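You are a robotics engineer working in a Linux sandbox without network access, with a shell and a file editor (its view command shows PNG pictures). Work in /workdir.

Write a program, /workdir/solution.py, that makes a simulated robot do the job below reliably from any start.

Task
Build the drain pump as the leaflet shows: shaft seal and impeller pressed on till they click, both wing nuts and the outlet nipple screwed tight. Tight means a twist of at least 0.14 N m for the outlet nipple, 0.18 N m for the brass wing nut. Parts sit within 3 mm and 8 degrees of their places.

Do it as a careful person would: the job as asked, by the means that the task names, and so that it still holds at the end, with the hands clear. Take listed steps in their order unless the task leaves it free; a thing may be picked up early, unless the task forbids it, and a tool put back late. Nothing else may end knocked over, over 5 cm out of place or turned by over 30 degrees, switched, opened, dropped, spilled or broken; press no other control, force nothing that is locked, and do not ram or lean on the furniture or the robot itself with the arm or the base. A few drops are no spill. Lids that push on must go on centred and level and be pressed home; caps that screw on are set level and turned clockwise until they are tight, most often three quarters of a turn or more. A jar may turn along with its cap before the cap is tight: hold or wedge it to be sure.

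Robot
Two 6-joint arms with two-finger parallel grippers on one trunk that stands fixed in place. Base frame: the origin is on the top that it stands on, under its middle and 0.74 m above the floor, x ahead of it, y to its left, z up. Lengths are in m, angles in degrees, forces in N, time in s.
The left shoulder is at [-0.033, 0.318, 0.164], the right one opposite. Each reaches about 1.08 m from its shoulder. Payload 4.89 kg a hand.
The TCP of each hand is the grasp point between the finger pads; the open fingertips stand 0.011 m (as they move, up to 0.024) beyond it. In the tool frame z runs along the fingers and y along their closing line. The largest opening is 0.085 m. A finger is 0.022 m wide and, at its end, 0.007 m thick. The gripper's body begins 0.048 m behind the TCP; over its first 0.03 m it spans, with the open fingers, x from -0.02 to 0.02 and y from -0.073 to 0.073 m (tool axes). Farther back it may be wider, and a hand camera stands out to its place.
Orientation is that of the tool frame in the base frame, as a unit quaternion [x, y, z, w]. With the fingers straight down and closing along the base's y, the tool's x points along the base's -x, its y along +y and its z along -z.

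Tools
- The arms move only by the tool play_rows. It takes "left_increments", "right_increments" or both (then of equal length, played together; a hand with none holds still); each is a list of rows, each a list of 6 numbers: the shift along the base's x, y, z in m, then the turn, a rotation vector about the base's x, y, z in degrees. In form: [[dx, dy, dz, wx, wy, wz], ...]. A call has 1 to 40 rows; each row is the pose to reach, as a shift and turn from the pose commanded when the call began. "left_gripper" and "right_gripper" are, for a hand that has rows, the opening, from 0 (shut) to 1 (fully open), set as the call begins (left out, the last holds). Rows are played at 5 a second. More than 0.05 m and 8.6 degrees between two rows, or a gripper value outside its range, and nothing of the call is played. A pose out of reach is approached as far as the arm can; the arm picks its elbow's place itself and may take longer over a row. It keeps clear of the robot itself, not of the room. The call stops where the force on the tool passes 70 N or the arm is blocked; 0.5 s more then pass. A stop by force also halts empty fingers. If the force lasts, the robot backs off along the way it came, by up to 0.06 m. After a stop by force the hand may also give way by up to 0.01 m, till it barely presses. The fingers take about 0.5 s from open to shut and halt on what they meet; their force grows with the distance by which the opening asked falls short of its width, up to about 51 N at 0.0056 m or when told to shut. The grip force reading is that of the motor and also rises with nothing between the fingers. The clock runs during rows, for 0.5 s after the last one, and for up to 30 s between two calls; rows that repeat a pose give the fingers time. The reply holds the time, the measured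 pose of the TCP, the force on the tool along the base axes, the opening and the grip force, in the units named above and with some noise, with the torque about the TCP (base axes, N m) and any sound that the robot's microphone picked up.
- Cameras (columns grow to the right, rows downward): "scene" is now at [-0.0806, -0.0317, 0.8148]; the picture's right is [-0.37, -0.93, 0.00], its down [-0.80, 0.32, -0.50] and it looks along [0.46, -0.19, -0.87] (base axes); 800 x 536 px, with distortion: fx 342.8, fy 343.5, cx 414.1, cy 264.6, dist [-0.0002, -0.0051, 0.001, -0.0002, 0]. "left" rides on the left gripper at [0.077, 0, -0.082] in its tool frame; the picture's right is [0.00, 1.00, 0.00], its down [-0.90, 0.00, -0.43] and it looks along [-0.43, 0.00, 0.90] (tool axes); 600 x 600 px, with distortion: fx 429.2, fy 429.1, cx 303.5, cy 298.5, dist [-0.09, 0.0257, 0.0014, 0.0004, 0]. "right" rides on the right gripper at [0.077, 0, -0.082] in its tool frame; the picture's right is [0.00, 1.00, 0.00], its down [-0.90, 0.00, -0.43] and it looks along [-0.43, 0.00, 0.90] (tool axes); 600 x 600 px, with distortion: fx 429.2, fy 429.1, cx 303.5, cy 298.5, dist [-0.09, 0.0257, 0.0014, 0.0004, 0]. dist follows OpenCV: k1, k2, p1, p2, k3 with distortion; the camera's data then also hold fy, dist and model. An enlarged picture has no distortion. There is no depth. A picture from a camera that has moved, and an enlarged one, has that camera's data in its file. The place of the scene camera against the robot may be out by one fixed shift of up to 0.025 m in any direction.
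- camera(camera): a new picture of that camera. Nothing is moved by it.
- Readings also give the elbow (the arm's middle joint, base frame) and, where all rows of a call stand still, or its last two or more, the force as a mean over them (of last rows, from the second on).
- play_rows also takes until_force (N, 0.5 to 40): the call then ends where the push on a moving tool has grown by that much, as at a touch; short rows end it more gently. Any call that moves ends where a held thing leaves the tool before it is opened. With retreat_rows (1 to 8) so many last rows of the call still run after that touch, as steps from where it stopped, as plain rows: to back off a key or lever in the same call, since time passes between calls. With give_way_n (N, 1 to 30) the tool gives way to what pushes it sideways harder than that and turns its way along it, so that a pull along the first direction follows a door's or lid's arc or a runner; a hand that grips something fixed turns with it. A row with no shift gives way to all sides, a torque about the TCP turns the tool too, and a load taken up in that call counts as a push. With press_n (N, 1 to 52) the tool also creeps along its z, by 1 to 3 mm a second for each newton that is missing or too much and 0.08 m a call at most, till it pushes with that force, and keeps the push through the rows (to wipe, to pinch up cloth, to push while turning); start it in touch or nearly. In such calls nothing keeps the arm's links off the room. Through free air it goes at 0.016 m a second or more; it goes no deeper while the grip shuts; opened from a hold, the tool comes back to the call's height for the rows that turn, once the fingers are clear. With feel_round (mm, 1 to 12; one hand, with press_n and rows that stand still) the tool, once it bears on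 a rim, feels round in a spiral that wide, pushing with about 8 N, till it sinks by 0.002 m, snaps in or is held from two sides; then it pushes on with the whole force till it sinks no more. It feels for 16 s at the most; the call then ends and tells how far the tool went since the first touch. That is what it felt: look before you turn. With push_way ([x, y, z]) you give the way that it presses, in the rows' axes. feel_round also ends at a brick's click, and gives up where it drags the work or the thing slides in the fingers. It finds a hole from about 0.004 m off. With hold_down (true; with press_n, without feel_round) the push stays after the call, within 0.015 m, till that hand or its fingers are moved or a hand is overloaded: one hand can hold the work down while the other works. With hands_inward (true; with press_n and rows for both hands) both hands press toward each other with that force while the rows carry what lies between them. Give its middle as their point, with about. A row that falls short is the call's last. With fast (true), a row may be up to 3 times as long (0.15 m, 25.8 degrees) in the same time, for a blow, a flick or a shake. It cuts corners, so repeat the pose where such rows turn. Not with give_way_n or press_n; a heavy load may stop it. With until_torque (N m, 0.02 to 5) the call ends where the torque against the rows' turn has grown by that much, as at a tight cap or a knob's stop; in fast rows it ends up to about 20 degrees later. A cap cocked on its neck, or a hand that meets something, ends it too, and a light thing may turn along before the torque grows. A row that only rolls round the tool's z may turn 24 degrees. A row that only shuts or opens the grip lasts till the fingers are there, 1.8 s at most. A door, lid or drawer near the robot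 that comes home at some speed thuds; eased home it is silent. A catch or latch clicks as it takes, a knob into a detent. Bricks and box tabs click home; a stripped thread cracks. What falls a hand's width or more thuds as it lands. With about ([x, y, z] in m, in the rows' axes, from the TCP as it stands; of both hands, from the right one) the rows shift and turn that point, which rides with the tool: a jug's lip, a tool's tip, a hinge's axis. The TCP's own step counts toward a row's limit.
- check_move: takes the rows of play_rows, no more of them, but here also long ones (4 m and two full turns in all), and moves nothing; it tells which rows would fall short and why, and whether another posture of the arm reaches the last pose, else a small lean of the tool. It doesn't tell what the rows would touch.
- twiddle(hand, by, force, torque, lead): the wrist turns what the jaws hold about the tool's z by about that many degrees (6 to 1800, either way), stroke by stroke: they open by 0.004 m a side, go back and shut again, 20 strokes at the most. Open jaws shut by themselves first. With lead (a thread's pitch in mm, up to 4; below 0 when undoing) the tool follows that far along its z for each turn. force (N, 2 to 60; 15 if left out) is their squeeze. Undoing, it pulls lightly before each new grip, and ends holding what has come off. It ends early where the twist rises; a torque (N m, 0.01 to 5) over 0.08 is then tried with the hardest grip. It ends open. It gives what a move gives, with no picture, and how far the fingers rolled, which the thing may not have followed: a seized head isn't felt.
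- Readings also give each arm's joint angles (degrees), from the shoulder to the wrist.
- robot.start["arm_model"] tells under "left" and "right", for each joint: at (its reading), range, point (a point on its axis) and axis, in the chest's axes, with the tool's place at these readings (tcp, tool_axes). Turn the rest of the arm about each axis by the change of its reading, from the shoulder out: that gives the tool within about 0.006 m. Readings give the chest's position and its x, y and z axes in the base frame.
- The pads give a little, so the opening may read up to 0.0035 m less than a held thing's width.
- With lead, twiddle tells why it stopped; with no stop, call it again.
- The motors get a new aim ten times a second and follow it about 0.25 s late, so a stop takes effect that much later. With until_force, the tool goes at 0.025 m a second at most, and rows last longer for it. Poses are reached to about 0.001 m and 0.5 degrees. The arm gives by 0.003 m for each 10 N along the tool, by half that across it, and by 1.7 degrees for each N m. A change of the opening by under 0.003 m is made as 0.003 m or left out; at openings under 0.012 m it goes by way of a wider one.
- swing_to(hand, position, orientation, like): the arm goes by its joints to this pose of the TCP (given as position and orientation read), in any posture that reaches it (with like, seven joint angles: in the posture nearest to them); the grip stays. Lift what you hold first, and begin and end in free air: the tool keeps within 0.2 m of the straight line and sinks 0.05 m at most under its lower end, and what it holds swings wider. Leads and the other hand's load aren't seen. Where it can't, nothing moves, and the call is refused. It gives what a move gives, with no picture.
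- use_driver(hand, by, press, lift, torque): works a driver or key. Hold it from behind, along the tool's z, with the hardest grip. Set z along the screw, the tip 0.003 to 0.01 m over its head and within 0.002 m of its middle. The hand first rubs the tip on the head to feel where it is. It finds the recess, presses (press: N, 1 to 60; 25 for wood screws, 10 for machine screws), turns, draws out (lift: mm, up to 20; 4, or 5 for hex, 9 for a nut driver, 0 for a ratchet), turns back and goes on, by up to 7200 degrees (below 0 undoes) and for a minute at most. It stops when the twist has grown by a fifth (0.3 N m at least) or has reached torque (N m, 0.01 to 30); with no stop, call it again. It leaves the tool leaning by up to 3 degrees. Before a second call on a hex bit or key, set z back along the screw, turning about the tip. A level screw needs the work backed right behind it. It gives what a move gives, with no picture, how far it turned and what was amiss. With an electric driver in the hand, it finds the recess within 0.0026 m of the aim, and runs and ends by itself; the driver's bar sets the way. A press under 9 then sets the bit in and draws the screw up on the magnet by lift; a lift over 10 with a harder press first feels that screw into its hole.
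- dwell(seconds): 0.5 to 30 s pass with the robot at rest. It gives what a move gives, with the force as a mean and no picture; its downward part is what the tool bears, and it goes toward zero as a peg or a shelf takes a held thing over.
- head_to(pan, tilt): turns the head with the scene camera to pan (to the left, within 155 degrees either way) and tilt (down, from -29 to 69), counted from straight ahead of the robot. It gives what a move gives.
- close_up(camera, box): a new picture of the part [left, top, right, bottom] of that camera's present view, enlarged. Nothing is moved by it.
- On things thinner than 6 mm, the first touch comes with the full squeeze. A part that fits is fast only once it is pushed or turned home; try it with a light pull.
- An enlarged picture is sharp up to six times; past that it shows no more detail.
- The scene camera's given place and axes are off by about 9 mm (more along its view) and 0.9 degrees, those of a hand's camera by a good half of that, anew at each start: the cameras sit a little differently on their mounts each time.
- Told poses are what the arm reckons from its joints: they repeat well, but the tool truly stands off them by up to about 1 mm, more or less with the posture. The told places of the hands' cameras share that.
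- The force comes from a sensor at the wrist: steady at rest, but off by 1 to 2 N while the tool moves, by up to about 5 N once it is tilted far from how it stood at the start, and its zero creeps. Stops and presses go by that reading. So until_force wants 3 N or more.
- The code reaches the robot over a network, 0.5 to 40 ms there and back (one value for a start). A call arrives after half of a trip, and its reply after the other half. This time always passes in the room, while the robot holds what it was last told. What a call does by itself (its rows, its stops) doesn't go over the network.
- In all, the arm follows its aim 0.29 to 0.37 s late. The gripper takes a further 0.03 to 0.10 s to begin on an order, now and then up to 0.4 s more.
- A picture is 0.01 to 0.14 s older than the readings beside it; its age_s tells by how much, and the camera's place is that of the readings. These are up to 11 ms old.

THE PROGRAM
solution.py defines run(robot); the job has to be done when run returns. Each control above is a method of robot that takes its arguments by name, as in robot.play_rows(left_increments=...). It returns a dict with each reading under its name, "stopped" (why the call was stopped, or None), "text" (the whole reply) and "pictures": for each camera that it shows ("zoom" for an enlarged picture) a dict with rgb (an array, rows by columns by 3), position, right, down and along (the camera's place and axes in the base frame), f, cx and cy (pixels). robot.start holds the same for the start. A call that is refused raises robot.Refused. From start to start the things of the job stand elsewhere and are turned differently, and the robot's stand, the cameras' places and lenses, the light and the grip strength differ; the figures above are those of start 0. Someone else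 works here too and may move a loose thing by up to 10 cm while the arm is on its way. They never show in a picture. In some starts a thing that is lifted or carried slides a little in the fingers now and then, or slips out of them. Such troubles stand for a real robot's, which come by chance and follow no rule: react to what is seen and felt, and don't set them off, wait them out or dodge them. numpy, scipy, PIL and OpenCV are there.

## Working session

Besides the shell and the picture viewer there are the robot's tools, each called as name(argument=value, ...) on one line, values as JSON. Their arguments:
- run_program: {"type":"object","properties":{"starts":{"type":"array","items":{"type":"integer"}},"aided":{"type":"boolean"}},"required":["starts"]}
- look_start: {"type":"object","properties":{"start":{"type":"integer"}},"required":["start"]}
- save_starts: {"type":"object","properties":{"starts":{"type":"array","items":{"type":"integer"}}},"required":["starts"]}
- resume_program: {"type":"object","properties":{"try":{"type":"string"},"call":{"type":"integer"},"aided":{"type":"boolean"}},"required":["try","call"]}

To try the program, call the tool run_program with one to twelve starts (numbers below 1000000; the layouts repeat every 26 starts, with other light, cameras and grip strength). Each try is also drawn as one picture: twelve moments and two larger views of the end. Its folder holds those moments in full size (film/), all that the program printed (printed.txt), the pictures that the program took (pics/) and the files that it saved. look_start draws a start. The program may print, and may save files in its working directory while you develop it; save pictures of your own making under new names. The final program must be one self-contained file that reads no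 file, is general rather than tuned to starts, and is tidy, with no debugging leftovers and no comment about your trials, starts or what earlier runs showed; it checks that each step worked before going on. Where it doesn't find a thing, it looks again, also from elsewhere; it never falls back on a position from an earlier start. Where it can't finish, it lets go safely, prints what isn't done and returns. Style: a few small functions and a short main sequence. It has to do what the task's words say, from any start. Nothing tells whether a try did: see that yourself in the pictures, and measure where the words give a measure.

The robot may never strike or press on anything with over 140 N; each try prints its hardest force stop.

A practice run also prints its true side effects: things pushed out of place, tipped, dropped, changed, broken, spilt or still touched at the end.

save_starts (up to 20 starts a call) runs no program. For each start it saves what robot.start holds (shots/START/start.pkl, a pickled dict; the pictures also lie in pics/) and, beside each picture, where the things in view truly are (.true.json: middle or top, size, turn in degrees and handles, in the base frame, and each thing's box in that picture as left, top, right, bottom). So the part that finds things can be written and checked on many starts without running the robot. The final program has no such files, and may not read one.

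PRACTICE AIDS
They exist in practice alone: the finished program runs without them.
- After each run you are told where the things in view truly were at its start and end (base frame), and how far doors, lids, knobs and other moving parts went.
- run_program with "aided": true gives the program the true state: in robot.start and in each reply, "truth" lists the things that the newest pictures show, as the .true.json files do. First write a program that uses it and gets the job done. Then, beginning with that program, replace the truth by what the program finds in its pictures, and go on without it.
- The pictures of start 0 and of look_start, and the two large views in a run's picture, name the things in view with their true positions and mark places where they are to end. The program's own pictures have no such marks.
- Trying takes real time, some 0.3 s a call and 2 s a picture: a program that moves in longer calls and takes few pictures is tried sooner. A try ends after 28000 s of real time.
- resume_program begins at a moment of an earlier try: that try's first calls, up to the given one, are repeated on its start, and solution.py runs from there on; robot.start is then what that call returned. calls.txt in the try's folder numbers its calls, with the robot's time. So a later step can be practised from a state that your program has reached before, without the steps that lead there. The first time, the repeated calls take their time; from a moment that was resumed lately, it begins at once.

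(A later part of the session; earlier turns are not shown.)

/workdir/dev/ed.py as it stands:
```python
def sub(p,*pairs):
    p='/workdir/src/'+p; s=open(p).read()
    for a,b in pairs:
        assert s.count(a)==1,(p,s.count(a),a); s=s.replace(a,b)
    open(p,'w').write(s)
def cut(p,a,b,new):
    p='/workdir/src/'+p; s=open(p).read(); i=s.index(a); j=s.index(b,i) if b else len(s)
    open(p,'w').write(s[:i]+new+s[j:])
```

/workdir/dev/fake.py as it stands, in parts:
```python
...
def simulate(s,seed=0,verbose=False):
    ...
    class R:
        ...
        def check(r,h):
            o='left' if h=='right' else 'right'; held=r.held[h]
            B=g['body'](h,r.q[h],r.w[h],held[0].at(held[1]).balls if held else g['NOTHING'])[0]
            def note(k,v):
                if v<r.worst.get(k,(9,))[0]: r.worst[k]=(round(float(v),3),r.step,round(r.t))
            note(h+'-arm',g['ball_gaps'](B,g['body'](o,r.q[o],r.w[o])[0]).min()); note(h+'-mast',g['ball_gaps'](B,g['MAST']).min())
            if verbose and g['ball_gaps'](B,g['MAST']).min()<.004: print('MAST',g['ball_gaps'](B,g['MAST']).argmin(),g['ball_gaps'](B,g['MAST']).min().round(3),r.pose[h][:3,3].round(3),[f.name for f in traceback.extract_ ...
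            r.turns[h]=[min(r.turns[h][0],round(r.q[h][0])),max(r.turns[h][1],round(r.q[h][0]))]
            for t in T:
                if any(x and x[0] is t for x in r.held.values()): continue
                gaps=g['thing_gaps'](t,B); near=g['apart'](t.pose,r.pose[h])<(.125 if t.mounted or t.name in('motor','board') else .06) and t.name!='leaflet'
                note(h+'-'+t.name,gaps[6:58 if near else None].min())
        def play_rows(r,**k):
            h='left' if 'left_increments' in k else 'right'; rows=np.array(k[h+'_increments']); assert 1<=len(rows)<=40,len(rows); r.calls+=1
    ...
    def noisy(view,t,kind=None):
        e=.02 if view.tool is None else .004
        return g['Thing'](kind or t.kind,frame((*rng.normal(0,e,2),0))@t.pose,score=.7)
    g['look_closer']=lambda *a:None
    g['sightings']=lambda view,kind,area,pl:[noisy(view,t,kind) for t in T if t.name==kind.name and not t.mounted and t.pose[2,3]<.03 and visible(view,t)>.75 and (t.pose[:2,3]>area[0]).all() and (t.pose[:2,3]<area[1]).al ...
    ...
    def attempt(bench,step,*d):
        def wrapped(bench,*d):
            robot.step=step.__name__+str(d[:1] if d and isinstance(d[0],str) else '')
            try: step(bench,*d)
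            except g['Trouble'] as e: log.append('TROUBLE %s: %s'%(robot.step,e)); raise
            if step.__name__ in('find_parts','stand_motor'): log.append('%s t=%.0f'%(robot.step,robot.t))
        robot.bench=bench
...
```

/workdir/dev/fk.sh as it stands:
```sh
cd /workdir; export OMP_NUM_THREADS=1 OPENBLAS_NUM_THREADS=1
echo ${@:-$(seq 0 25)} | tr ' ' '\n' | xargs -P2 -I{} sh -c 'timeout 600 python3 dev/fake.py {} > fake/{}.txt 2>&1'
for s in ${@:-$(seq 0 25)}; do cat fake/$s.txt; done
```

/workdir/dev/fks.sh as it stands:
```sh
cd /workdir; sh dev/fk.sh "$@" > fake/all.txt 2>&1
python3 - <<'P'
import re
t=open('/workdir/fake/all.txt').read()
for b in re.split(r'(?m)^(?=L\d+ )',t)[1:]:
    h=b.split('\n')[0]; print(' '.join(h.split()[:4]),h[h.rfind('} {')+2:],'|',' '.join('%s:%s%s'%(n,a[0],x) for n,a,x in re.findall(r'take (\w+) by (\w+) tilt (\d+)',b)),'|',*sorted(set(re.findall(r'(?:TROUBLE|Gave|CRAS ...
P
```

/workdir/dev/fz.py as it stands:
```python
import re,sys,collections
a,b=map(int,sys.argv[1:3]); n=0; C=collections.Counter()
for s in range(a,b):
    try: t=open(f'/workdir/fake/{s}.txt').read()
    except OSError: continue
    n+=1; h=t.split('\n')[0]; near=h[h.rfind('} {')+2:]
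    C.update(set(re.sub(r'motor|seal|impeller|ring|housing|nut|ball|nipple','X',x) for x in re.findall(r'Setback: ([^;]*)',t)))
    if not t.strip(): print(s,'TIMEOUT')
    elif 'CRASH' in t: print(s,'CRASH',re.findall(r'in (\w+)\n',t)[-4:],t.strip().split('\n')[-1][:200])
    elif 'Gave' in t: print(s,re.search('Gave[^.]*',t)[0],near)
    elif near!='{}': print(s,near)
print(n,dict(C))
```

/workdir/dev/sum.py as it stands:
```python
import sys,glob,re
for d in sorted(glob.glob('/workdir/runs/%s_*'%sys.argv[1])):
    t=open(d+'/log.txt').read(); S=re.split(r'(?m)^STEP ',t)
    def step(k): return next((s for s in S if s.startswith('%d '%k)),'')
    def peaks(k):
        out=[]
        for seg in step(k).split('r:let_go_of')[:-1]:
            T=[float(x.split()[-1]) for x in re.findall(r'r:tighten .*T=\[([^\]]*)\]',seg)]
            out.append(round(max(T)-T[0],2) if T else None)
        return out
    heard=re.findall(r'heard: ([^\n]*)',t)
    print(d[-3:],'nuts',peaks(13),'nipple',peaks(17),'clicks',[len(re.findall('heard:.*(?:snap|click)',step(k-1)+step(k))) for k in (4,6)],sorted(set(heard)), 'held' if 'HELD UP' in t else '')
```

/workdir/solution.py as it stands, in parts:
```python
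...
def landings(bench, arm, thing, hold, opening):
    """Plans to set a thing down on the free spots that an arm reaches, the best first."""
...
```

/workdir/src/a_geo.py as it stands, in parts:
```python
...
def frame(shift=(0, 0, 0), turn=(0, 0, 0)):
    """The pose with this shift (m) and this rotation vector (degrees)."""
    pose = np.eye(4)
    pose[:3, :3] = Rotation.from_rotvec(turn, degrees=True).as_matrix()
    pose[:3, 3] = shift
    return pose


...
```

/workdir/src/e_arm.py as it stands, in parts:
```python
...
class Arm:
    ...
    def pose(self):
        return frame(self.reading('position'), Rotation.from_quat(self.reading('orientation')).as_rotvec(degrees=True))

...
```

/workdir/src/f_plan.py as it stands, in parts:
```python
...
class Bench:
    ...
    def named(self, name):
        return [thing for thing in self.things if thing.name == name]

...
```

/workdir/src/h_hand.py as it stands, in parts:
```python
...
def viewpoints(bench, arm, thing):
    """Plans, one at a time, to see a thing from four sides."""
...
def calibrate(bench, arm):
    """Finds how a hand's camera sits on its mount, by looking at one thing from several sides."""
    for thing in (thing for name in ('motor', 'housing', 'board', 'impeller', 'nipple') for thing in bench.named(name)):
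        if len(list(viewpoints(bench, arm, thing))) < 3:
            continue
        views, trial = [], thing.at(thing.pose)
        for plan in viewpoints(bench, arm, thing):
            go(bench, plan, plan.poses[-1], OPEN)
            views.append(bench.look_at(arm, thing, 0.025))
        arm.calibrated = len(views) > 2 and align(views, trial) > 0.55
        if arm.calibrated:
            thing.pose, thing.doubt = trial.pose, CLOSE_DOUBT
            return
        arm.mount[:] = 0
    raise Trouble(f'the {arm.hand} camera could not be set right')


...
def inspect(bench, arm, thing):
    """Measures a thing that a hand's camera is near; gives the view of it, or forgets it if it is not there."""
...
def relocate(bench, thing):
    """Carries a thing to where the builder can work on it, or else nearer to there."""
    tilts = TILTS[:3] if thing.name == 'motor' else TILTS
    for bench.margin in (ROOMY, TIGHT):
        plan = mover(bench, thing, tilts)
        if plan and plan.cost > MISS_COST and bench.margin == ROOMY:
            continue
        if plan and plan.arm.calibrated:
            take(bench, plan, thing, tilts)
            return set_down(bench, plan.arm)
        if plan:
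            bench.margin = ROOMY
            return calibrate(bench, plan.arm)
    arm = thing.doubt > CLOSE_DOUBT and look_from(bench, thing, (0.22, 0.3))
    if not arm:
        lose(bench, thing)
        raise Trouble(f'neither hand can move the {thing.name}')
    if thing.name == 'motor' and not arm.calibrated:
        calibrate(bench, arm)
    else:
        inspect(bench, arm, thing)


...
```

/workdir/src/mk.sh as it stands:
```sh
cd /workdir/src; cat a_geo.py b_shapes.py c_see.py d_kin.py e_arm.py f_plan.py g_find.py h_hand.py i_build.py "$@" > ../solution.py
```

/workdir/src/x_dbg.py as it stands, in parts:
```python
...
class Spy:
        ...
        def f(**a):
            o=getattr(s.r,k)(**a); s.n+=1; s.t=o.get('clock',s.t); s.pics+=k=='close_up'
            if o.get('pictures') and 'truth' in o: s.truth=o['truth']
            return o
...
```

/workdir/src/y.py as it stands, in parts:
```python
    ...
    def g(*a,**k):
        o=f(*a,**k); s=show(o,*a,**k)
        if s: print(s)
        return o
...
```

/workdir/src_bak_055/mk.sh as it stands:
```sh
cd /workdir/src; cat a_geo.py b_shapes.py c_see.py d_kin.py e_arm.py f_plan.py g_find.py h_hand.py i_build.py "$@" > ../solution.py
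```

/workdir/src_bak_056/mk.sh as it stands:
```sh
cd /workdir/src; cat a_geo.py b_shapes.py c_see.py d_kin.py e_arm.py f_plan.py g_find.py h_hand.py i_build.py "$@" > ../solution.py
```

```bash
cd /workdir && python - <<'E'
import sys; sys.path.insert(0,'dev')
from ed import *
sub('h_hand.py',("""    if thing.name == 'motor' and not arm.calibrated:
        calibrate(bench, arm)
    else:
        inspect(bench, arm, thing)
""","""    if arm.calibrated:
        inspect(bench, arm, thing)
    else:
        calibrate(bench, arm)
"""),
("if len(list(viewpoints(bench, arm, thing))) < 3:","if len(list(viewpoints(bench, arm, thing))) < 2:"),
("len(views) > 2 and align","len(views) > 1 and align"))
s=open('dev/fake.py').read()
s=s.replace("                note(h+'-'+t.name,gaps[6:58 if near else None].min())","                note(h+'-'+t.name,gaps[6:58 if near else None].min())\n                if verbose and gaps[6:58 if near else None].min()<.002: print('HIT',t.name,6+gaps[6:58 if near else None].argmin(),gaps[6:58 if near else None].min().round(3),r.pose[h][:3,3].round(3),[f.name for f in traceback.extract_stack()][-9:-2])")
open('dev/fake.py','w').write(s)
E
export OMP_NUM_THREADS=1; V=1 python dev/fake.py 411 | grep HIT > /tmp/a &  V=1 python dev/fake.py 401 | grep HIT > /tmp/b; wait; head /tmp/a; echo; head -4 /tmp/b;  sh dev/fk.sh 374 404 >/dev/null; python dev/fz.py 374 375; python dev/fz.py 404 405
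```

```text
HIT housing 39 0.001 [ 0.431 -0.447  0.029] ['make_handy', 'relocate', 'set_down', 'lower', 'lift', 'shift', 'play']
HIT housing 39 -0.001 [ 0.431 -0.447  0.027] ['make_handy', 'relocate', 'set_down', 'lower', 'lift', 'shift', 'play']
HIT housing 39 -0.004 [ 0.431 -0.447  0.025] ['make_handy', 'relocate', 'set_down', 'lower', 'lift', 'shift', 'play']
HIT housing 39 -0.006 [ 0.431 -0.447  0.022] ['make_handy', 'relocate', 'set_down', 'lower', 'lift', 'shift', 'play']
HIT housing 39 -0.008 [ 0.431 -0.447  0.02 ] ['make_handy', 'relocate', 'set_down', 'lower', 'lift', 'shift', 'play']
HIT housing 39 -0.008 [ 0.431 -0.447  0.02 ] ['make_handy', 'relocate', 'set_down', 'lower', 'lift', 'shift', 'play']
HIT housing 39 -0.008 [ 0.431 -0.447  0.02 ] ['fetch', 'make_handy', 'relocate', 'set_down', 'release', 'grip', 'play']
HIT housing 39 -0.008 [ 0.431 -0.447  0.02 ] ['fetch', 'make_handy', 'relocate', 'set_down', 'release', 'grip', 'play']
HIT housing 39 -0.008 [ 0.431 -0.447  0.02 ] ['fetch', 'make_handy', 'relocate', 'set_down', 'release', 'grip', 'play']
HIT housing 39 0.0 [ 0.426 -0.445  0.028] ['make_handy', 'relocate', 'set_down', 'release', 'line', 'shift', 'play']

HIT nut 40 0.001 [ 0.307 -0.269  0.036] ['make_handy', 'relocate', 'set_down', 'lower', 'lift', 'shift', 'play']
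HIT nut 40 0.001 [ 0.307 -0.269  0.036] ['make_handy', 'relocate', 'set_down', 'lower', 'lift', 'shift', 'play']
HIT nut 40 0.001 [ 0.307 -0.269  0.036] ['fetch', 'make_handy', 'relocate', 'set_down', 'release', 'grip', 'play']
HIT nut 40 0.001 [ 0.307 -0.269  0.036] ['fetch', 'make_handy', 'relocate', 'set_down', 'release', 'grip', 'play']
374 Gave up: the right arm has no free way {}
1 {'the X was not where it had been seen.': 1, 'the right arm has no free way.': 1}
1 {'the X slipped from the fingers.': 1, 'the X was not where it had been seen.': 1}
```

```bash
cd /workdir && python - <<'E'
s=open('dev/fake.py').read()
s=s.replace("        e=.02 if view.tool is None else .004\n","        e=.02 if view.tool is None else .004\n        if view.tool is None and 'OFF' in __import__('os').environ: return g['Thing'](kind or t.kind,frame((*eval(__import__('os').environ['OFF']),0))@t.pose,score=.7)\n")
s=s.replace("log.append('%s t=%.0f'%(robot.step,robot.t))","log.append('%s t=%.0f leaflet off %.0f'%(robot.step,robot.t,1000*g['apart'](bench.named('leaflet')[0].pose,next(t for t in T if t.name=='leaflet').pose)))")
open('dev/fake.py','w').write(s)
E
export OMP_NUM_THREADS=1; for o in .035,0 -.035,0 0,.035 0,-.035 .025,.025 .025,-.025; do for l in 4 10; do (OFF=$o python dev/fake.py $l | tr '\n' ';' | sed 's/h=.*]} //' | tr ';' '\n' | grep -E "^L|find_parts|Gave|CRASH" | tr '\n' ' ' | cut -c1-250 ; echo $o) > /tmp/o$l & done; wait; cat /tmp/o4 /tmp/o10 | tr '\n' ' '; echo; done
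```

```text
L4 t=680 {}     find_parts t=26 leaflet off 6  .035,0 L10 t=684 {}     find_parts t=27 leaflet off 6  .035,0 
L4 t=673 {}     find_parts t=14 leaflet off 6  -.035,0 L10 t=704 {}     find_parts t=42 leaflet off 6  -.035,0 
L4 t=675 {}     find_parts t=18 leaflet off 6  0,.035 L10 t=722 {}     find_parts t=60 leaflet off 6  0,.035 
L4 t=696 {}     find_parts t=38 leaflet off 6  0,-.035 L10 t=686 {}     find_parts t=21 leaflet off 6  0,-.035 
L4 t=677 {}     find_parts t=18 leaflet off 6  .025,.025 L10 t=697 {'right-arm': (0.019, 'lay_housing', 192)}     find_parts t=27 leaflet off 35  .025,.025 
L4 t=674 {}     find_parts t=20 leaflet off 6  .025,-.025 L10 t=681 {}     find_parts t=23 leaflet off 6  .025,-.025 
```

```bash
cd /workdir && sh dev/fks.sh | grep -v -E "\{\} \|[^|]*\| *$" | cut -c1-200; sh src/mk.sh x_dbg.py y.py; echo built
```

```text
L2 t=724 h=[0.02/0.04/0.13] cpu=28 {'left-arm': (0.018, 'stand_motor', 80)} | seal:r24 impeller:r12 nut:r12 ball:r35 nipple:r35 | 
built
```

run_program(starts=[106,108])

```text
start 106: the program ran to its end; ended at 1334 s after 751 calls; force stops 0; side effects: none; picture: runs/058_start106/film.png
truly, at the start (base frame, m): drain pump motor middle [0.311, -0.342, 0.056], turned -43.0 degrees; sealing ring middle [0.185, -0.013, 0.022], turned -44.0 degrees; pump housing middle [0.516, -0.481, 0.029], turned -7.0 degrees; check ball middle [0.069, -0.277, 0.008], turned 179.0 degrees; shaft seal middle [0.016, -0.224, 0.006], turned -21.0 degrees; impeller middle [0.185, -0.253, 0.007], turned 117.0 degrees; brass wing nut middle [0.569, -0.633, 0.009], turned 1.0 degrees; outlet nipple middle [0.143, -0.333, 0.02], turned -69.0 degrees; leaflet middle [0.504, -0.166, 0.133], turned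 -47.0 degrees; small parts board middle [0.207, -0.034, 0.01], turned -44.0 degrees
truly, at the end (base frame, m): drain pump motor middle [0.313, -0.34, 0.056], turned -46.0 degrees; sealing ring middle [0.314, -0.339, 0.068], turned 43.0 degrees; pump housing middle [0.298, -0.355, 0.1], turned -46.0 degrees; check ball middle [0.274, -0.378, 0.103], turned 34.0 degrees; impeller middle [0.313, -0.34, 0.091], turned 75.0 degrees; brass wing nut middle [0.277, -0.302, 0.112], turned -48.0 degrees; brass wing nut middle [0.349, -0.377, 0.112], turned 118.0 degrees; outlet nipple middle [0.273, -0.379, 0.123], turned 166.0 degrees; leaflet middle [0.504, -0.166, 0.133], turned -47.0 degrees; folded green shorts middle [-0.277, 0.287, 0.008], turned -46.0 degrees
END t=1334 pics=180 cpu=173 ['5:the impeller was not under the hand', '5:the impeller was not where it had been seen']

start 108: the program ran to its end; ended at 1130 s after 723 calls; force stops 0; side effects: none; picture: runs/058_start108/film.png
truly, at the start (base frame, m): drain pump motor middle [0.216, 0.003, 0.056], turned 109.0 degrees; sealing ring middle [-0.047, -0.217, 0.022], turned 86.0 degrees; pump housing middle [0.008, 0.147, 0.029], turned -113.0 degrees; check ball middle [0.139, -0.119, 0.008], turned -85.0 degrees; shaft seal middle [0.132, 0.116, 0.006], turned 4.0 degrees; impeller middle [0.078, -0.182, 0.007], turned 168.0 degrees; brass wing nut middle [0.03, 0.284, 0.009], turned -79.0 degrees; brass wing nut middle [0.194, 0.14, 0.009], turned 52.0 degrees; outlet nipple middle [0.126, 0.213, 0.02], turned 129.0 degrees
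truly, at the end (base frame, m): drain pump motor middle [0.217, 0.001, 0.056], turned 108.0 degrees; sealing ring middle [0.217, 0.0, 0.068], turned -123.0 degrees; pump housing middle [0.237, 0.007, 0.1], turned 108.0 degrees; impeller middle [0.217, 0.001, 0.091], turned -142.0 degrees; brass wing nut middle [0.201, 0.05, 0.112], turned -76.0 degrees; brass wing nut middle [0.232, -0.049, 0.112], turned 141.0 degrees; outlet nipple middle [0.269, 0.018, 0.123], turned 161.0 degrees; leaflet middle [-0.181, 0.113, 0.133], turned 90.0 degrees
END t=1130 pics=159 cpu=111 ['5:the impeller slipped from the fingers', '15:the nipple was not under the hand', '15:the nipple was not where it had been seen']
```

```bash
cd /workdir && python dev/sum.py 058; for s in 106 108; do grep -n -B7 -A4 "TROUBLE" runs/058_start$s/log.txt | cut -c1-190; echo ======; done; grep -h -E "start_thr|sink|lower" runs/058_start108/log.txt | tail -32 | cut -c1-150
```

```text
106 nuts [0.07, 0.1, 0.06, 0.07, 0.17, 0.3, 0.46] nipple [0.04, 0.24] clicks [1, 1] ['snap'] 
108 nuts [0.09, 0.07, 0.08, 0.02, 0.08, 0.15, 0.2, 0.21] nipple [0.06, 0.25] clicks [1, 1] ['snap'] held
57-  r:press_hom #131 t=306 (312.6 -341.6 108.1 | 106.8 lean 0.5) w=9.9 g=4 F=[-9.2  0.9 36.7] T=[0.01 0.3  0.  ]  heard: snap
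58-  r:press_hom #132 t=307 (311.9 -341.4 134.8 | 106.8 lean 0.4) w=8.8 g=0 F=[ 0.2 -0.3 -0.2] T=[ 0.07  0.01 -0.02]  
59-  r:attempt #133 t=308 (311.9 -341.4 134.8 | 106.8 lean 0.4) w=8.8 g=0 F=[ 0.3 -0.2 -0.3] T=[ 0.06  0.03 -0.02]  
60-STEP 5 put the impeller on call 133 t=308 cpu=82
61-   track nipple True (142.8 -333.2 0.0 | -5.0 lean 0.0) share 0.93 o016_nipple
62-   track impeller True (185.1 -252.6 0.0 | -2.1 lean 0.0) share 0.82 o017_impeller
63-   track impeller False (185.1 -252.6 0.0 | -2.0 lean 0.0) share 0.15 o018_impeller
64:TROUBLE the impeller was not under the hand ['lay_on_shaft', 'fetch', 'make_handy', 'relocate', 'take']
65-Setback: the impeller was not under the hand.
66-  r:free_hand #142 t=331 (188.2 -170.8 199.6 | -91.9 lean 24.3) w=55.8 g=0 F=[ 0.1  0.8 -0.5] T=[-0.13 -0.03  0.02]  
67-  l:free_hand #143 t=332 (-234.2 270.1 420.1 | 50.8 lean 0.3) w=85.3 g=0 F=[-0.4  0.4 -0.6] T=[-0.06 -0.09  0.01]  
68-   track impeller False (199.8 -257.8 0.0 | 2.6 lean 0.0) share 0.03 o019_impeller
69:TROUBLE the impeller was not where it had been seen ['lay_on_shaft', 'fetch', 'make_handy', 'relocate', 'take', 'look_over', 'inspect']
70-Setback: the impeller was not where it had been seen.
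71-  r:free_hand #147 t=342 (188.0 -171.1 199.9 | -92.3 lean 23.6) w=55.8 g=0 F=[ 0.5  0.8 -0.4] T=[-0.12  0.03 -0.01]  
72-  l:free_hand #148 t=343 (-234.2 270.1 420.1 | 50.8 lean 0.3) w=85.3 g=0 F=[-0.5  0.6 -0.8] T=[-0.07 -0.11  0.01]  
73-   seen board (232.0 -61.0 0.0 | -44.1 lean 0.0) doubt 0.012 score 0.79
======
60-  r:reach_rou #76 t=141 (78.1 -180.5 28.9 | 78.3 lean 12.2) w=56.4 g=0 F=[ 0.  -0.2  0.6] T=[0.03 0.01 0.03]  
61-  r:reach_rou #77 t=142 (77.5 -181.7 25.5 | 78.3 lean 12.2) w=56.4 g=0 F=[ 0.3 -0.2  0.7] T=[0.03 0.06 0.02]  
62-  r:take    #79 t=146 (78.9 -176.6 50.1 | 78.3 lean 12.2) w=41.5 g=49 F=[ 0.3 -0.4 -0.3] T=[0.02 0.06 0.  ]  
63-   holds impeller True (78.6 -177.0 24.1 | 48.4 lean 0.0) share 0.75 o018_held hold (0.5 0.0 26.0 | 29.9 lean 12.2)
64-  r:follow  #81 t=151 (103.5 -58.9 116.8 | -165.3 lean 11.7) w=2.4 g=4 F=[ 0.2 -0.6  0.2] T=[ 0.08  0.03 -0.01] stopped in row 17 (right hand): the held thing left the tool; the commanded
65-   HELD UP right #81 goal (103.3 -58.8 116.5 | -165.4 lean 11.6) at (103.5 -58.9 116.8 | -165.3 lean 11.7) [ 62.1  -5.1 128.  111.1  90.8  46.9] 17 clock: 150.6 left_position: [-0.2072, 0
66-  SLIP      #82 t=152 (103.5 -58.9 116.8 | -165.3 lean 11.8) w=0.0 g=40 F=[ 0.  -0.4 -0.2] T=[ 0.04 -0.01  0.01]  
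67:TROUBLE the impeller slipped from the fingers ['lay_on_shaft', 'fetch', 'make_handy', 'relocate', 'set_down', 'go', 'travel', 'follow', 'line', 'shift', 'play', 'play']
68-Setback: the impeller slipped from the fingers.
69-  r:free_hand #83 t=154 (110.1 -43.0 200.0 | -165.3 lean 11.8) w=0.0 g=40 F=[ 0.4 -0.5 -0.3] T=[ 0.03  0.06 -0.01]  
70-  r:release #85 t=158 (113.7 -33.5 249.0 | -165.3 lean 11.8) w=56.4 g=0 F=[ 0.3 -0.8 -0.3] T=[ 0.08  0.06 -0.02]  
71-  l:free_hand #86 t=159 (-207.2 225.9 419.9 | 60.1 lean 0.1) w=85.2 g=0 F=[0.6 0.1 0. ] T=[-0.01  0.1   0.  ]  
--
450-  r:line_up #603 t=934 (267.8 16.8 138.8 | 32.6 lean 0.4) w=15.6 g=50 F=[ 0.  -0.4  0.5] T=[0.06 0.   0.03]  
451-  r:lower   #604 t=935 (267.8 16.9 138.3 | 32.6 lean 0.4) w=15.6 g=50 F=[ 0.  -0.2  1.2] T=[0.05 0.   0.03] stopped in row 3 (right hand): the force on the tool changed by as much as was
452-  r:release #606 t=938 (267.4 17.0 188.9 | 32.6 lean 0.5) w=30.0 g=0 F=[-0.5 -0.3  0.3] T=[ 0.07 -0.06  0.  ]  
453-  r:attempt #608 t=939 (267.4 17.0 188.8 | 32.6 lean 0.5) w=30.0 g=0 F=[-0.3 -0.6  0.3] T=[ 0.1  -0.04 -0.01]  
454-STEP 15 start the nipple call 608 t=939 cpu=90
455-   track nipple True (125.2 213.0 0.0 | 5.0 lean 0.0) share 0.70 o089_nipple
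456-   track nipple False (125.2 213.0 0.0 | 5.0 lean 0.0) share 0.00 o090_nipple
457:TROUBLE the nipple was not under the hand ['start_thread', 'fetch', 'take']
458-Setback: the nipple was not under the hand.
459-  r:free_hand #616 t=955 (125.4 212.7 200.4 | 20.1 lean 0.2) w=32.9 g=0 F=[-0.2 -0.8  0.1] T=[ 0.13 -0.02  0.  ]  
460-  l:free_hand #617 t=956 (-207.2 225.9 419.9 | 60.1 lean 0.1) w=85.2 g=0 F=[0.1 0.1 0.4] T=[-0.01  0.04 -0.03]  
461-   track nipple False (125.2 213.0 0.0 | 5.0 lean 0.0) share 0.00 o091_nipple
462:TROUBLE the nipple was not where it had been seen ['start_thread', 'fetch', 'take', 'look_over', 'inspect']
463-Setback: the nipple was not where it had been seen.
464-  r:free_hand #621 t=961 (125.2 212.3 200.0 | 19.6 lean 0.3) w=32.9 g=0 F=[-0.6 -0.3  0.3] T=[ 0.04 -0.08  0.  ]  
465-  l:free_hand #622 t=962 (-207.2 225.9 419.9 | 60.1 lean 0.1) w=85.2 g=0 F=[0.2 0.  0.2] T=[ 0.01  0.05 -0.02]  
466-   seen motor (215.0 0.3 0.0 | 107.4 lean 0.0) doubt 0.012 score 0.80
======
  r:lower   #54 t=106 (216.3 4.5 119.7 | 103.5 lean 0.4) w=18.4 g=8 F=[0.1 0.3 0.1] T=[-0.05  0.01  0.01] stopped in row 4 (right hand): the force on 
  r:sink    #55 t=113 (216.1 3.5 99.8 | 104.1 lean 0.5) w=18.4 g=8 F=[ 0.3 -0.1  0.3] T=[-0.04 -0.04  0.  ] stopped in row 4 (right hand): it sank and
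  r:sink    #56 t=114 (216.3 3.5 102.6 | 104.1 lean 0.5) w=18.4 g=9 F=[-0.1  0.2 -0.1] T=[-0.04  0.   -0.02]  
  r:lower   #57 t=115 (216.4 3.4 99.5 | 104.1 lean 0.4) w=18.4 g=9 F=[-0.3  0.2  1. ] T=[-0.01 -0.06  0.01] stopped in row 4 (right hand): the force o
  r:lower   #109 t=189 (216.9 2.6 109.6 | -111.3 lean 0.2) w=41.5 g=49 F=[0.2 0.  1.1] T=[0.02 0.   0.03] stopped in row 8 (right hand): the force on 
  r:lower   #137 t=231 (131.1 106.5 26.2 | -122.3 lean 12.0) w=7.2 g=50 F=[ 0.  -0.7  0.9] T=[0.06 0.02 0.03] stopped in row 5 (right hand): the force
  r:lower   #161 t=260 (192.9 -5.7 120.8 | 108.7 lean 0.1) w=6.7 g=49 F=[ 0.1 -0.2  2.5] T=[0.04 0.02 0.02]  
  r:lower   #202 t=320 (50.5 209.9 61.9 | -8.1 lean 11.7) w=28.8 g=50 F=[-0.3 -0.1  0.8] T=[ 0.04 -0.05 -0.01] stopped in row 8 (right hand): the forc
  r:lower   #225 t=349 (217.6 2.6 131.0 | -131.1 lean 0.1) w=30.0 g=50 F=[-0.2 -0.9  0.4] T=[ 0.08 -0.02  0.03] stopped in row 20 (right hand): the fo
  r:lower   #251 t=379 (234.5 -46.9 135.4 | 28.7 lean 0.6) w=14.9 g=50 F=[-0.1 -0.6  0.2] T=[ 0.01 -0.03  0.03] stopped in row 4 (right hand): the for
  r:start_thr #252 t=387 (234.1 -46.9 134.2 | 78.6 lean 0.7) w=14.9 g=50 F=[-1.  -2.1  5.4] T=[ 0.07 -0.02  0.05]  
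  r:start_thr #253 t=388 (234.1 -46.9 134.2 | 78.4 lean 0.8) w=14.9 g=50 F=[ 0.  -0.8  0.3] T=[0.11 0.04 0.02]  
  r:start_thr #255 t=391 (234.0 -46.8 134.3 | 78.4 lean 0.4) w=14.9 g=50 F=[ 0.  -0.4 -6.2] T=[ 0.13  0.03 -0.01]  
  r:start_thr #257 t=393 (234.0 -46.8 134.2 | 78.4 lean 0.4) w=14.9 g=50 F=[-0.2 -1.3 -3.8] T=[ 0.12  0.03 -0.01]  
  r:lower   #311 t=505 (200.4 50.7 135.4 | 36.8 lean 0.0) w=14.9 g=50 F=[-0.5 -0.5  0.8] T=[ 0.09 -0.05  0.02] stopped in row 5 (right hand): the forc
  r:start_thr #312 t=513 (200.5 50.5 134.4 | 86.8 lean 0.2) w=14.9 g=50 F=[ 0.9 -3.4  7.8] T=[ 0.04 -0.04  0.06]  
  r:start_thr #313 t=514 (200.6 50.5 134.4 | 86.6 lean 0.3) w=14.9 g=50 F=[ 2.7 -1.5  0.2] T=[0.11 0.   0.01]  
  r:start_thr #315 t=517 (200.4 50.5 134.5 | 86.6 lean 0.2) w=14.9 g=50 F=[-0.6 -0.2 -5.7] T=[ 0.13 -0.04  0.  ]  
  r:start_thr #317 t=519 (200.4 50.5 134.4 | 86.6 lean 0.2) w=14.9 g=50 F=[-0.8 -0.4 -3.2] T=[ 0.07 -0.03  0.01]  
  r:lower   #604 t=935 (267.8 16.9 138.3 | 32.6 lean 0.4) w=15.6 g=50 F=[ 0.  -0.2  1.2] T=[0.05 0.   0.03] stopped in row 3 (right hand): the force o
TROUBLE the nipple was not under the hand ['start_thread', 'fetch', 'take']
TROUBLE the nipple was not where it had been seen ['start_thread', 'fetch', 'take', 'look_over', 'inspect']
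  r:lower   #645 t=996 (268.5 17.6 152.6 | 27.1 lean 0.3) w=17.5 g=50 F=[-0.3 -0.8  1.3] T=[ 0.07 -0.07  0.01]  
  r:start_thr #646 t=1004 (268.7 17.4 150.5 | 77.2 lean 0.1) w=17.5 g=50 F=[-2.  -2.4 11.2] T=[-0.03  0.03  0.06]  
  r:start_thr #647 t=1006 (268.7 17.4 150.5 | 77.1 lean 0.1) w=17.5 g=50 F=[-1.  -1.4  6.1] T=[0.02 0.   0.05]  
  r:start_thr #649 t=1008 (268.7 17.3 150.6 | 77.1 lean 0.1) w=17.5 g=50 F=[ 0.2  0.1 -1.8] T=[ 0.06 -0.03  0.04]  
  r:start_thr #651 t=1010 (268.7 17.3 150.5 | 77.1 lean 0.1) w=17.5 g=51 F=[-0.2 -0.3  0.8] T=[ 0.02 -0.01  0.03]  
```

```bash
cd /workdir && cat dev/sum.py; sed -n '/^STEP 13/,/^STEP 14/p' runs/058_start108/log.txt | tail -62 | sed 's/ lean [0-9.]*//' | cut -c1-130; python dev/sum.py 055
```

```text
import sys,glob,re
for d in sorted(glob.glob('/workdir/runs/%s_*'%sys.argv[1])):
    t=open(d+'/log.txt').read(); S=re.split(r'(?m)^STEP ',t)
    def step(k): return next((s for s in S if s.startswith('%d '%k)),'')
    def peaks(k):
        out=[]
        for seg in step(k).split('r:let_go_of')[:-1]:
            T=[float(x.split()[-1]) for x in re.findall(r'r:tighten .*T=\[([^\]]*)\]',seg)]
            out.append(round(max(T)-T[0],2) if T else None)
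        return out
    heard=re.findall(r'heard: ([^\n]*)',t)
    print(d[-3:],'nuts',peaks(13),'nipple',peaks(17),'clicks',[len(re.findall('heard:.*(?:snap|click)',step(k-1)+step(k))) for k in (4,6)],sorted(set(heard)), 'held' if 'HELD UP' in t else '')
  r:tighten #503 t=808 (198.6 51.4 137.6 | 145.4) w=3.2 g=45 F=[-2.4 -3.9 15.7] T=[-0.03  0.01  0.09]  
  r:tighten #504 t=809 (198.7 51.4 137.6 | 140.4) w=3.2 g=45 F=[-3.1 -4.1 15.6] T=[ 0.   -0.07  0.1 ]  
  r:tighten #505 t=810 (198.7 51.4 137.6 | 140.3) w=3.2 g=45 F=[-2.7 -3.9 16. ] T=[-0.03 -0.03  0.07]  
  r:tighten #506 t=812 (198.6 51.3 137.7 | 140.3) w=3.2 g=45 F=[0.6 2.8 0.7] T=[ 0.17 -0.09  0.08]  
  r:let_go_of #508 t=814 (198.3 51.0 183.6 | 140.3) w=37.9 g=0 F=[-0.6 -0.8  0.1] T=[ 0.1  -0.08  0.  ]  
   track motor True (213.8 1.7 0.0 | 108.0) share 0.96 o076_pump
   track nut True (230.2 -48.0 103.1 | -101.6) share 0.80 o077_nut
  r:reach_rou #514 t=824 (230.2 -48.3 141.3 | -101.2) w=37.9 g=0 F=[-0.3 -0.6  0.8] T=[ 0.08 -0.05  0.02]  
  r:reach_rou #515 t=825 (230.4 -48.3 138.6 | -101.2) w=37.9 g=0 F=[-0.3 -0.8  0.6] T=[ 0.11 -0.03  0.02]  
  r:tighten #518 t=828 (230.6 -48.6 138.7 | -101.3) w=3.2 g=45 F=[-3.5 -5.9 19.4] T=[0.08 0.   0.  ]  
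  r:tighten #519 t=830 (230.6 -48.5 138.7 | -105.0) w=3.2 g=45 F=[-3.5 -5.2 19.6] T=[-0.06  0.01  0.07]  
  r:tighten #520 t=831 (230.5 -48.5 138.7 | -112.2) w=3.2 g=45 F=[-3.5 -5.7 20. ] T=[0.03 0.02 0.09]  
  r:tighten #521 t=832 (230.4 -48.5 138.6 | -117.9) w=3.2 g=45 F=[-3.8 -5.2 19.7] T=[-0.03 -0.05  0.07]  
  r:tighten #522 t=834 (230.4 -48.4 138.6 | -123.0) w=3.2 g=45 F=[-3.4 -5.3 19.5] T=[-0.01  0.01  0.09]  
  r:tighten #523 t=835 (230.4 -48.5 138.5 | -128.7) w=3.2 g=45 F=[-3.4 -5.7 19.8] T=[-0.02  0.03  0.08]  
  r:tighten #524 t=836 (230.4 -48.5 138.5 | -133.8) w=3.2 g=45 F=[-3.7 -5.7 19.6] T=[ 0.02 -0.02  0.08]  
  r:tighten #525 t=838 (230.3 -48.4 138.5 | -139.3) w=3.2 g=45 F=[-3.3 -5.6 19.5] T=[-0.02  0.02  0.07]  
  r:tighten #526 t=839 (230.3 -48.4 138.4 | -144.8) w=3.2 g=45 F=[-3.7 -5.7 19.6] T=[-0.05 -0.01  0.1 ]  
  r:tighten #527 t=840 (230.2 -48.3 138.4 | -149.1) w=3.2 g=45 F=[-3.1 -5.3 19.2] T=[-0.04  0.05  0.09]  
  r:tighten #528 t=841 (230.2 -48.3 138.4 | -153.8) w=3.2 g=46 F=[-3.2 -5.1 19.1] T=[-0.03  0.05  0.09]  
  r:tighten #529 t=843 (230.2 -48.2 138.3 | -158.1) w=3.2 g=45 F=[-3.  -5.3 19.1] T=[-0.02  0.02  0.1 ]  
  r:tighten #530 t=844 (230.2 -48.2 138.3 | -162.8) w=3.2 g=45 F=[-4.2 -6.1 20.3] T=[ 0.03 -0.04  0.11]  
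  r:tighten #531 t=845 (230.1 -48.1 138.3 | -166.7) w=3.2 g=45 F=[-2.6 -4.9 19.4] T=[-0.07  0.09  0.1 ]  
  r:tighten #532 t=847 (230.1 -48.1 138.2 | -170.7) w=3.2 g=45 F=[-3.2 -5.5 19. ] T=[ 0.02 -0.08  0.11]  
  r:tighten #533 t=848 (230.2 -48.1 138.2 | -174.7) w=3.2 g=45 F=[-3.2 -5.7 19.6] T=[-0.01 -0.12  0.12]  
  r:tighten #534 t=849 (230.2 -48.0 138.1 | -179.0) w=3.2 g=46 F=[-2.5 -5.1 16.8] T=[-0.02  0.07  0.13]  
  r:tighten #535 t=850 (230.2 -47.9 138.1 | 177.5) w=3.2 g=45 F=[-2.9 -5.4 17.1] T=[ 0.   -0.03  0.15]  
  r:tighten #536 t=852 (230.2 -47.9 138.1 | 177.4) w=3.2 g=45 F=[-2.7 -5.1 16.9] T=[0.01 0.08 0.12]  
  r:tighten #537 t=853 (230.2 -47.9 138.1 | 177.4) w=3.2 g=46 F=[-0.3 -1.   0.7] T=[ 0.08 -0.12  0.11]  
  r:let_go_of #539 t=856 (230.2 -48.5 183.7 | 177.4) w=37.9 g=0 F=[ 0.1 -0.5 -0.2] T=[0.08 0.02 0.01]  
   track motor True (214.4 1.1 0.0 | 107.8) share 0.84 o078_pump
   track nut True (198.8 51.2 102.2 | -40.4) share 0.76 o079_nut
  r:reach_rou #545 t=866 (198.6 51.2 140.8 | -40.3) w=37.9 g=0 F=[-0.8 -0.6  0.6] T=[ 0.08 -0.12  0.03]  
  r:reach_rou #546 t=867 (198.7 51.0 137.7 | -40.3) w=37.9 g=0 F=[-0.2 -0.1  0.6] T=[ 0.02 -0.02  0.03]  
  r:tighten #549 t=871 (198.8 51.2 137.8 | -40.2) w=3.2 g=45 F=[-3.1 -4.  18.5] T=[-0.08 -0.14  0.09]  
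  r:tighten #550 t=872 (198.8 51.2 137.7 | -44.0) w=3.2 g=45 F=[-2.7 -3.7 18.7] T=[-0.1  -0.09  0.2 ]  
  r:tighten #551 t=873 (198.8 51.3 137.7 | -52.4) w=3.2 g=45 F=[-2.2 -4.7 17.8] T=[0.1  0.07 0.2 ]  
  r:tighten #552 t=875 (198.9 51.3 137.6 | -60.3) w=3.2 g=46 F=[-2.  -4.2 17.9] T=[ 0.05 -0.01  0.26]  
  r:tighten #553 t=876 (198.9 51.3 137.5 | -64.1) w=3.2 g=45 F=[-2.4 -3.3 17.3] T=[-0.06 -0.04  0.24]  
  r:tighten #554 t=877 (198.9 51.4 137.5 | -68.2) w=3.2 g=45 F=[-2.7 -5.2 19.4] T=[0.08 0.03 0.25]  
  r:tighten #555 t=878 (198.9 51.4 137.4 | -72.2) w=3.2 g=45 F=[-2.2 -3.6 18.1] T=[-0.16 -0.05  0.28]  
  r:tighten #556 t=880 (199.1 51.4 137.3 | -76.2) w=3.2 g=45 F=[-2.1 -5.  19. ] T=[0.03 0.04 0.29]  
  r:tighten #557 t=881 (199.0 51.4 137.3 | -76.0) w=3.2 g=45 F=[-2.2 -4.  18.3] T=[-0.04 -0.01  0.15]  
  r:tighten #558 t=882 (199.0 51.4 137.3 | -76.0) w=3.2 g=45 F=[-0.2 -0.5  1. ] T=[ 0.11 -0.06  0.14]  
  r:let_go_of #560 t=885 (198.7 51.2 182.3 | -76.0) w=37.9 g=0 F=[-0.3 -0.4 -0.3] T=[ 0.06 -0.06  0.  ]  
   track motor True (213.6 1.7 0.0 | 107.8) share 0.89 o080_pump
   track nut True (230.0 -47.9 102.5 | -3.0) share 0.76 o081_nut
  r:reach_rou #566 t=893 (230.0 -48.4 140.8 | -2.9) w=37.9 g=0 F=[-0.1 -0.5  0.9] T=[ 0.09 -0.03  0.03]  
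  r:reach_rou #567 t=894 (230.0 -48.6 137.5 | -2.9) w=37.9 g=0 F=[-0.4 -0.4  0.6] T=[ 0.07 -0.05  0.02]  
  r:tighten #570 t=898 (230.1 -48.3 137.7 | -2.9) w=3.2 g=45 F=[-2.4 -0.7 19.1] T=[0.08 0.02 0.07]  
  r:tighten #571 t=900 (230.0 -48.4 137.6 | -6.5) w=3.2 g=45 F=[-2.4 -0.6 19.3] T=[ 0.05 -0.03  0.18]  
  r:tighten #572 t=901 (230.1 -48.2 137.6 | -15.6) w=3.2 g=46 F=[-2.2 -0.8 19.1] T=[0.12 0.02 0.22]  
  r:tighten #573 t=902 (230.1 -48.2 137.5 | -21.0) w=3.2 g=45 F=[-2.  -0.4 18.7] T=[0.11 0.07 0.2 ]  
  r:tighten #574 t=903 (230.0 -48.2 137.5 | -26.2) w=3.2 g=45 F=[-1.7  0.  18.9] T=[0.09 0.03 0.22]  
  r:tighten #575 t=905 (230.1 -48.2 137.4 | -31.5) w=3.2 g=46 F=[-2.5 -0.3 18.8] T=[-0.03 -0.13  0.26]  
  r:tighten #576 t=906 (230.1 -48.2 137.4 | -35.5) w=3.2 g=45 F=[-2.4 -1.1 19.1] T=[ 0.01 -0.1   0.25]  
  r:tighten #577 t=907 (230.4 -47.9 137.4 | -39.6) w=3.2 g=45 F=[-2.1 -0.3 18.9] T=[0.12 0.08 0.28]  
  r:tighten #578 t=908 (230.3 -48.0 137.4 | -39.5) w=3.2 g=44 F=[-2.7 -0.7 19.5] T=[-0.03 -0.12  0.1 ]  
  r:tighten #579 t=909 (230.3 -48.2 137.4 | -39.6) w=3.2 g=45 F=[1.8 3.4 0.7] T=[0.28 0.08 0.09]  
  r:let_go_of #581 t=912 (229.8 -49.1 182.4 | -39.6) w=37.9 g=0 F=[-0.2 -0.3 -0.1] T=[ 0.05 -0.04  0.  ]  
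  r:attempt #582 t=913 (229.9 -49.0 182.4 | -39.6) w=37.9 g=0 F=[-0.1 -0.4  0.1] T=[ 0.07 -0.03  0.  ]  
STEP 14 put the ball in call 582 t=913 cpu=87
t86 nuts [0.04, 0.02, 0.01, 0.06, 0.18, 0.3, 0.26] nipple [0.05, 0.26] clicks [1, 1] ['snap'] 
t87 nuts [0.07, 0.03, 0.06, 0.07, 0.16, 0.32, 0.39] nipple [0.05, 0.24] clicks [1, 1] ['snap'] 
t89 nuts [0.02, 0.04, 0.04, 0.04, 0.15, 0.26, 0.27] nipple [0.09, 0.26] clicks [1, 1] ['snap'] 
t90 nuts [0.05, 0.01, 0.05, 0.04, 0.15, 0.25, 0.38] nipple [0.05, 0.25] clicks [1, 1] ['snap'] 
t91 nuts [0.06, 0.05, 0.03, 0.05, 0.11, 0.28, 0.33] nipple [0.04, 0.25] clicks [1, 1] ['snap'] 
t92 nuts [0.02, 0.02, 0.05, 0.0, 0.11, 0.23, 0.33] nipple [0.07, 0.27] clicks [1, 1] ['snap'] 
t93 nuts [0.06, 0.04, 0.03, 0.06, 0.1, 0.16, 0.31, 0.23] nipple [0.03, 0.24] clicks [1, 1] ['snap'] 
t94 nuts [0.04, 0.05, 0.06, 0.04, 0.12, 0.25, 0.4] nipple [0.05, 0.25] clicks [1, 1] ['snap'] 
t95 nuts [0.01, 0.02, 0.03, 0.02, 0.15, 0.24, 0.32] nipple [0.04, 0.25] clicks [1, 1] ['snap'] 
t96 nuts [0.01, 0.02, 0.02, 0.02, 0.15, 0.27, 0.3] nipple [0.07, 0.23] clicks [1, 1] ['snap'] 
t97 nuts [0.05, 0.04, 0.05, 0.06, 0.15, 0.31, 0.41] nipple [0.04, 0.25] clicks [1, 1] ['snap'] 
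t98 nuts [0.06, 0.04, 0.07, 0.04, 0.15, 0.26, 0.45] nipple [0.05, 0.25] clicks [1, 1] ['snap'] 
```

```bash
cd /workdir && sh src/mk.sh && rm -rf src_bak_059 && cp -r src src_bak_059 && awk 'length>120' solution.py | wc -l && wc -l solution.py && python -c "import solution" && grep -c -E "pickle|open\(|traceback" solution.py
```

```text
0
2108 solution.py
0
```

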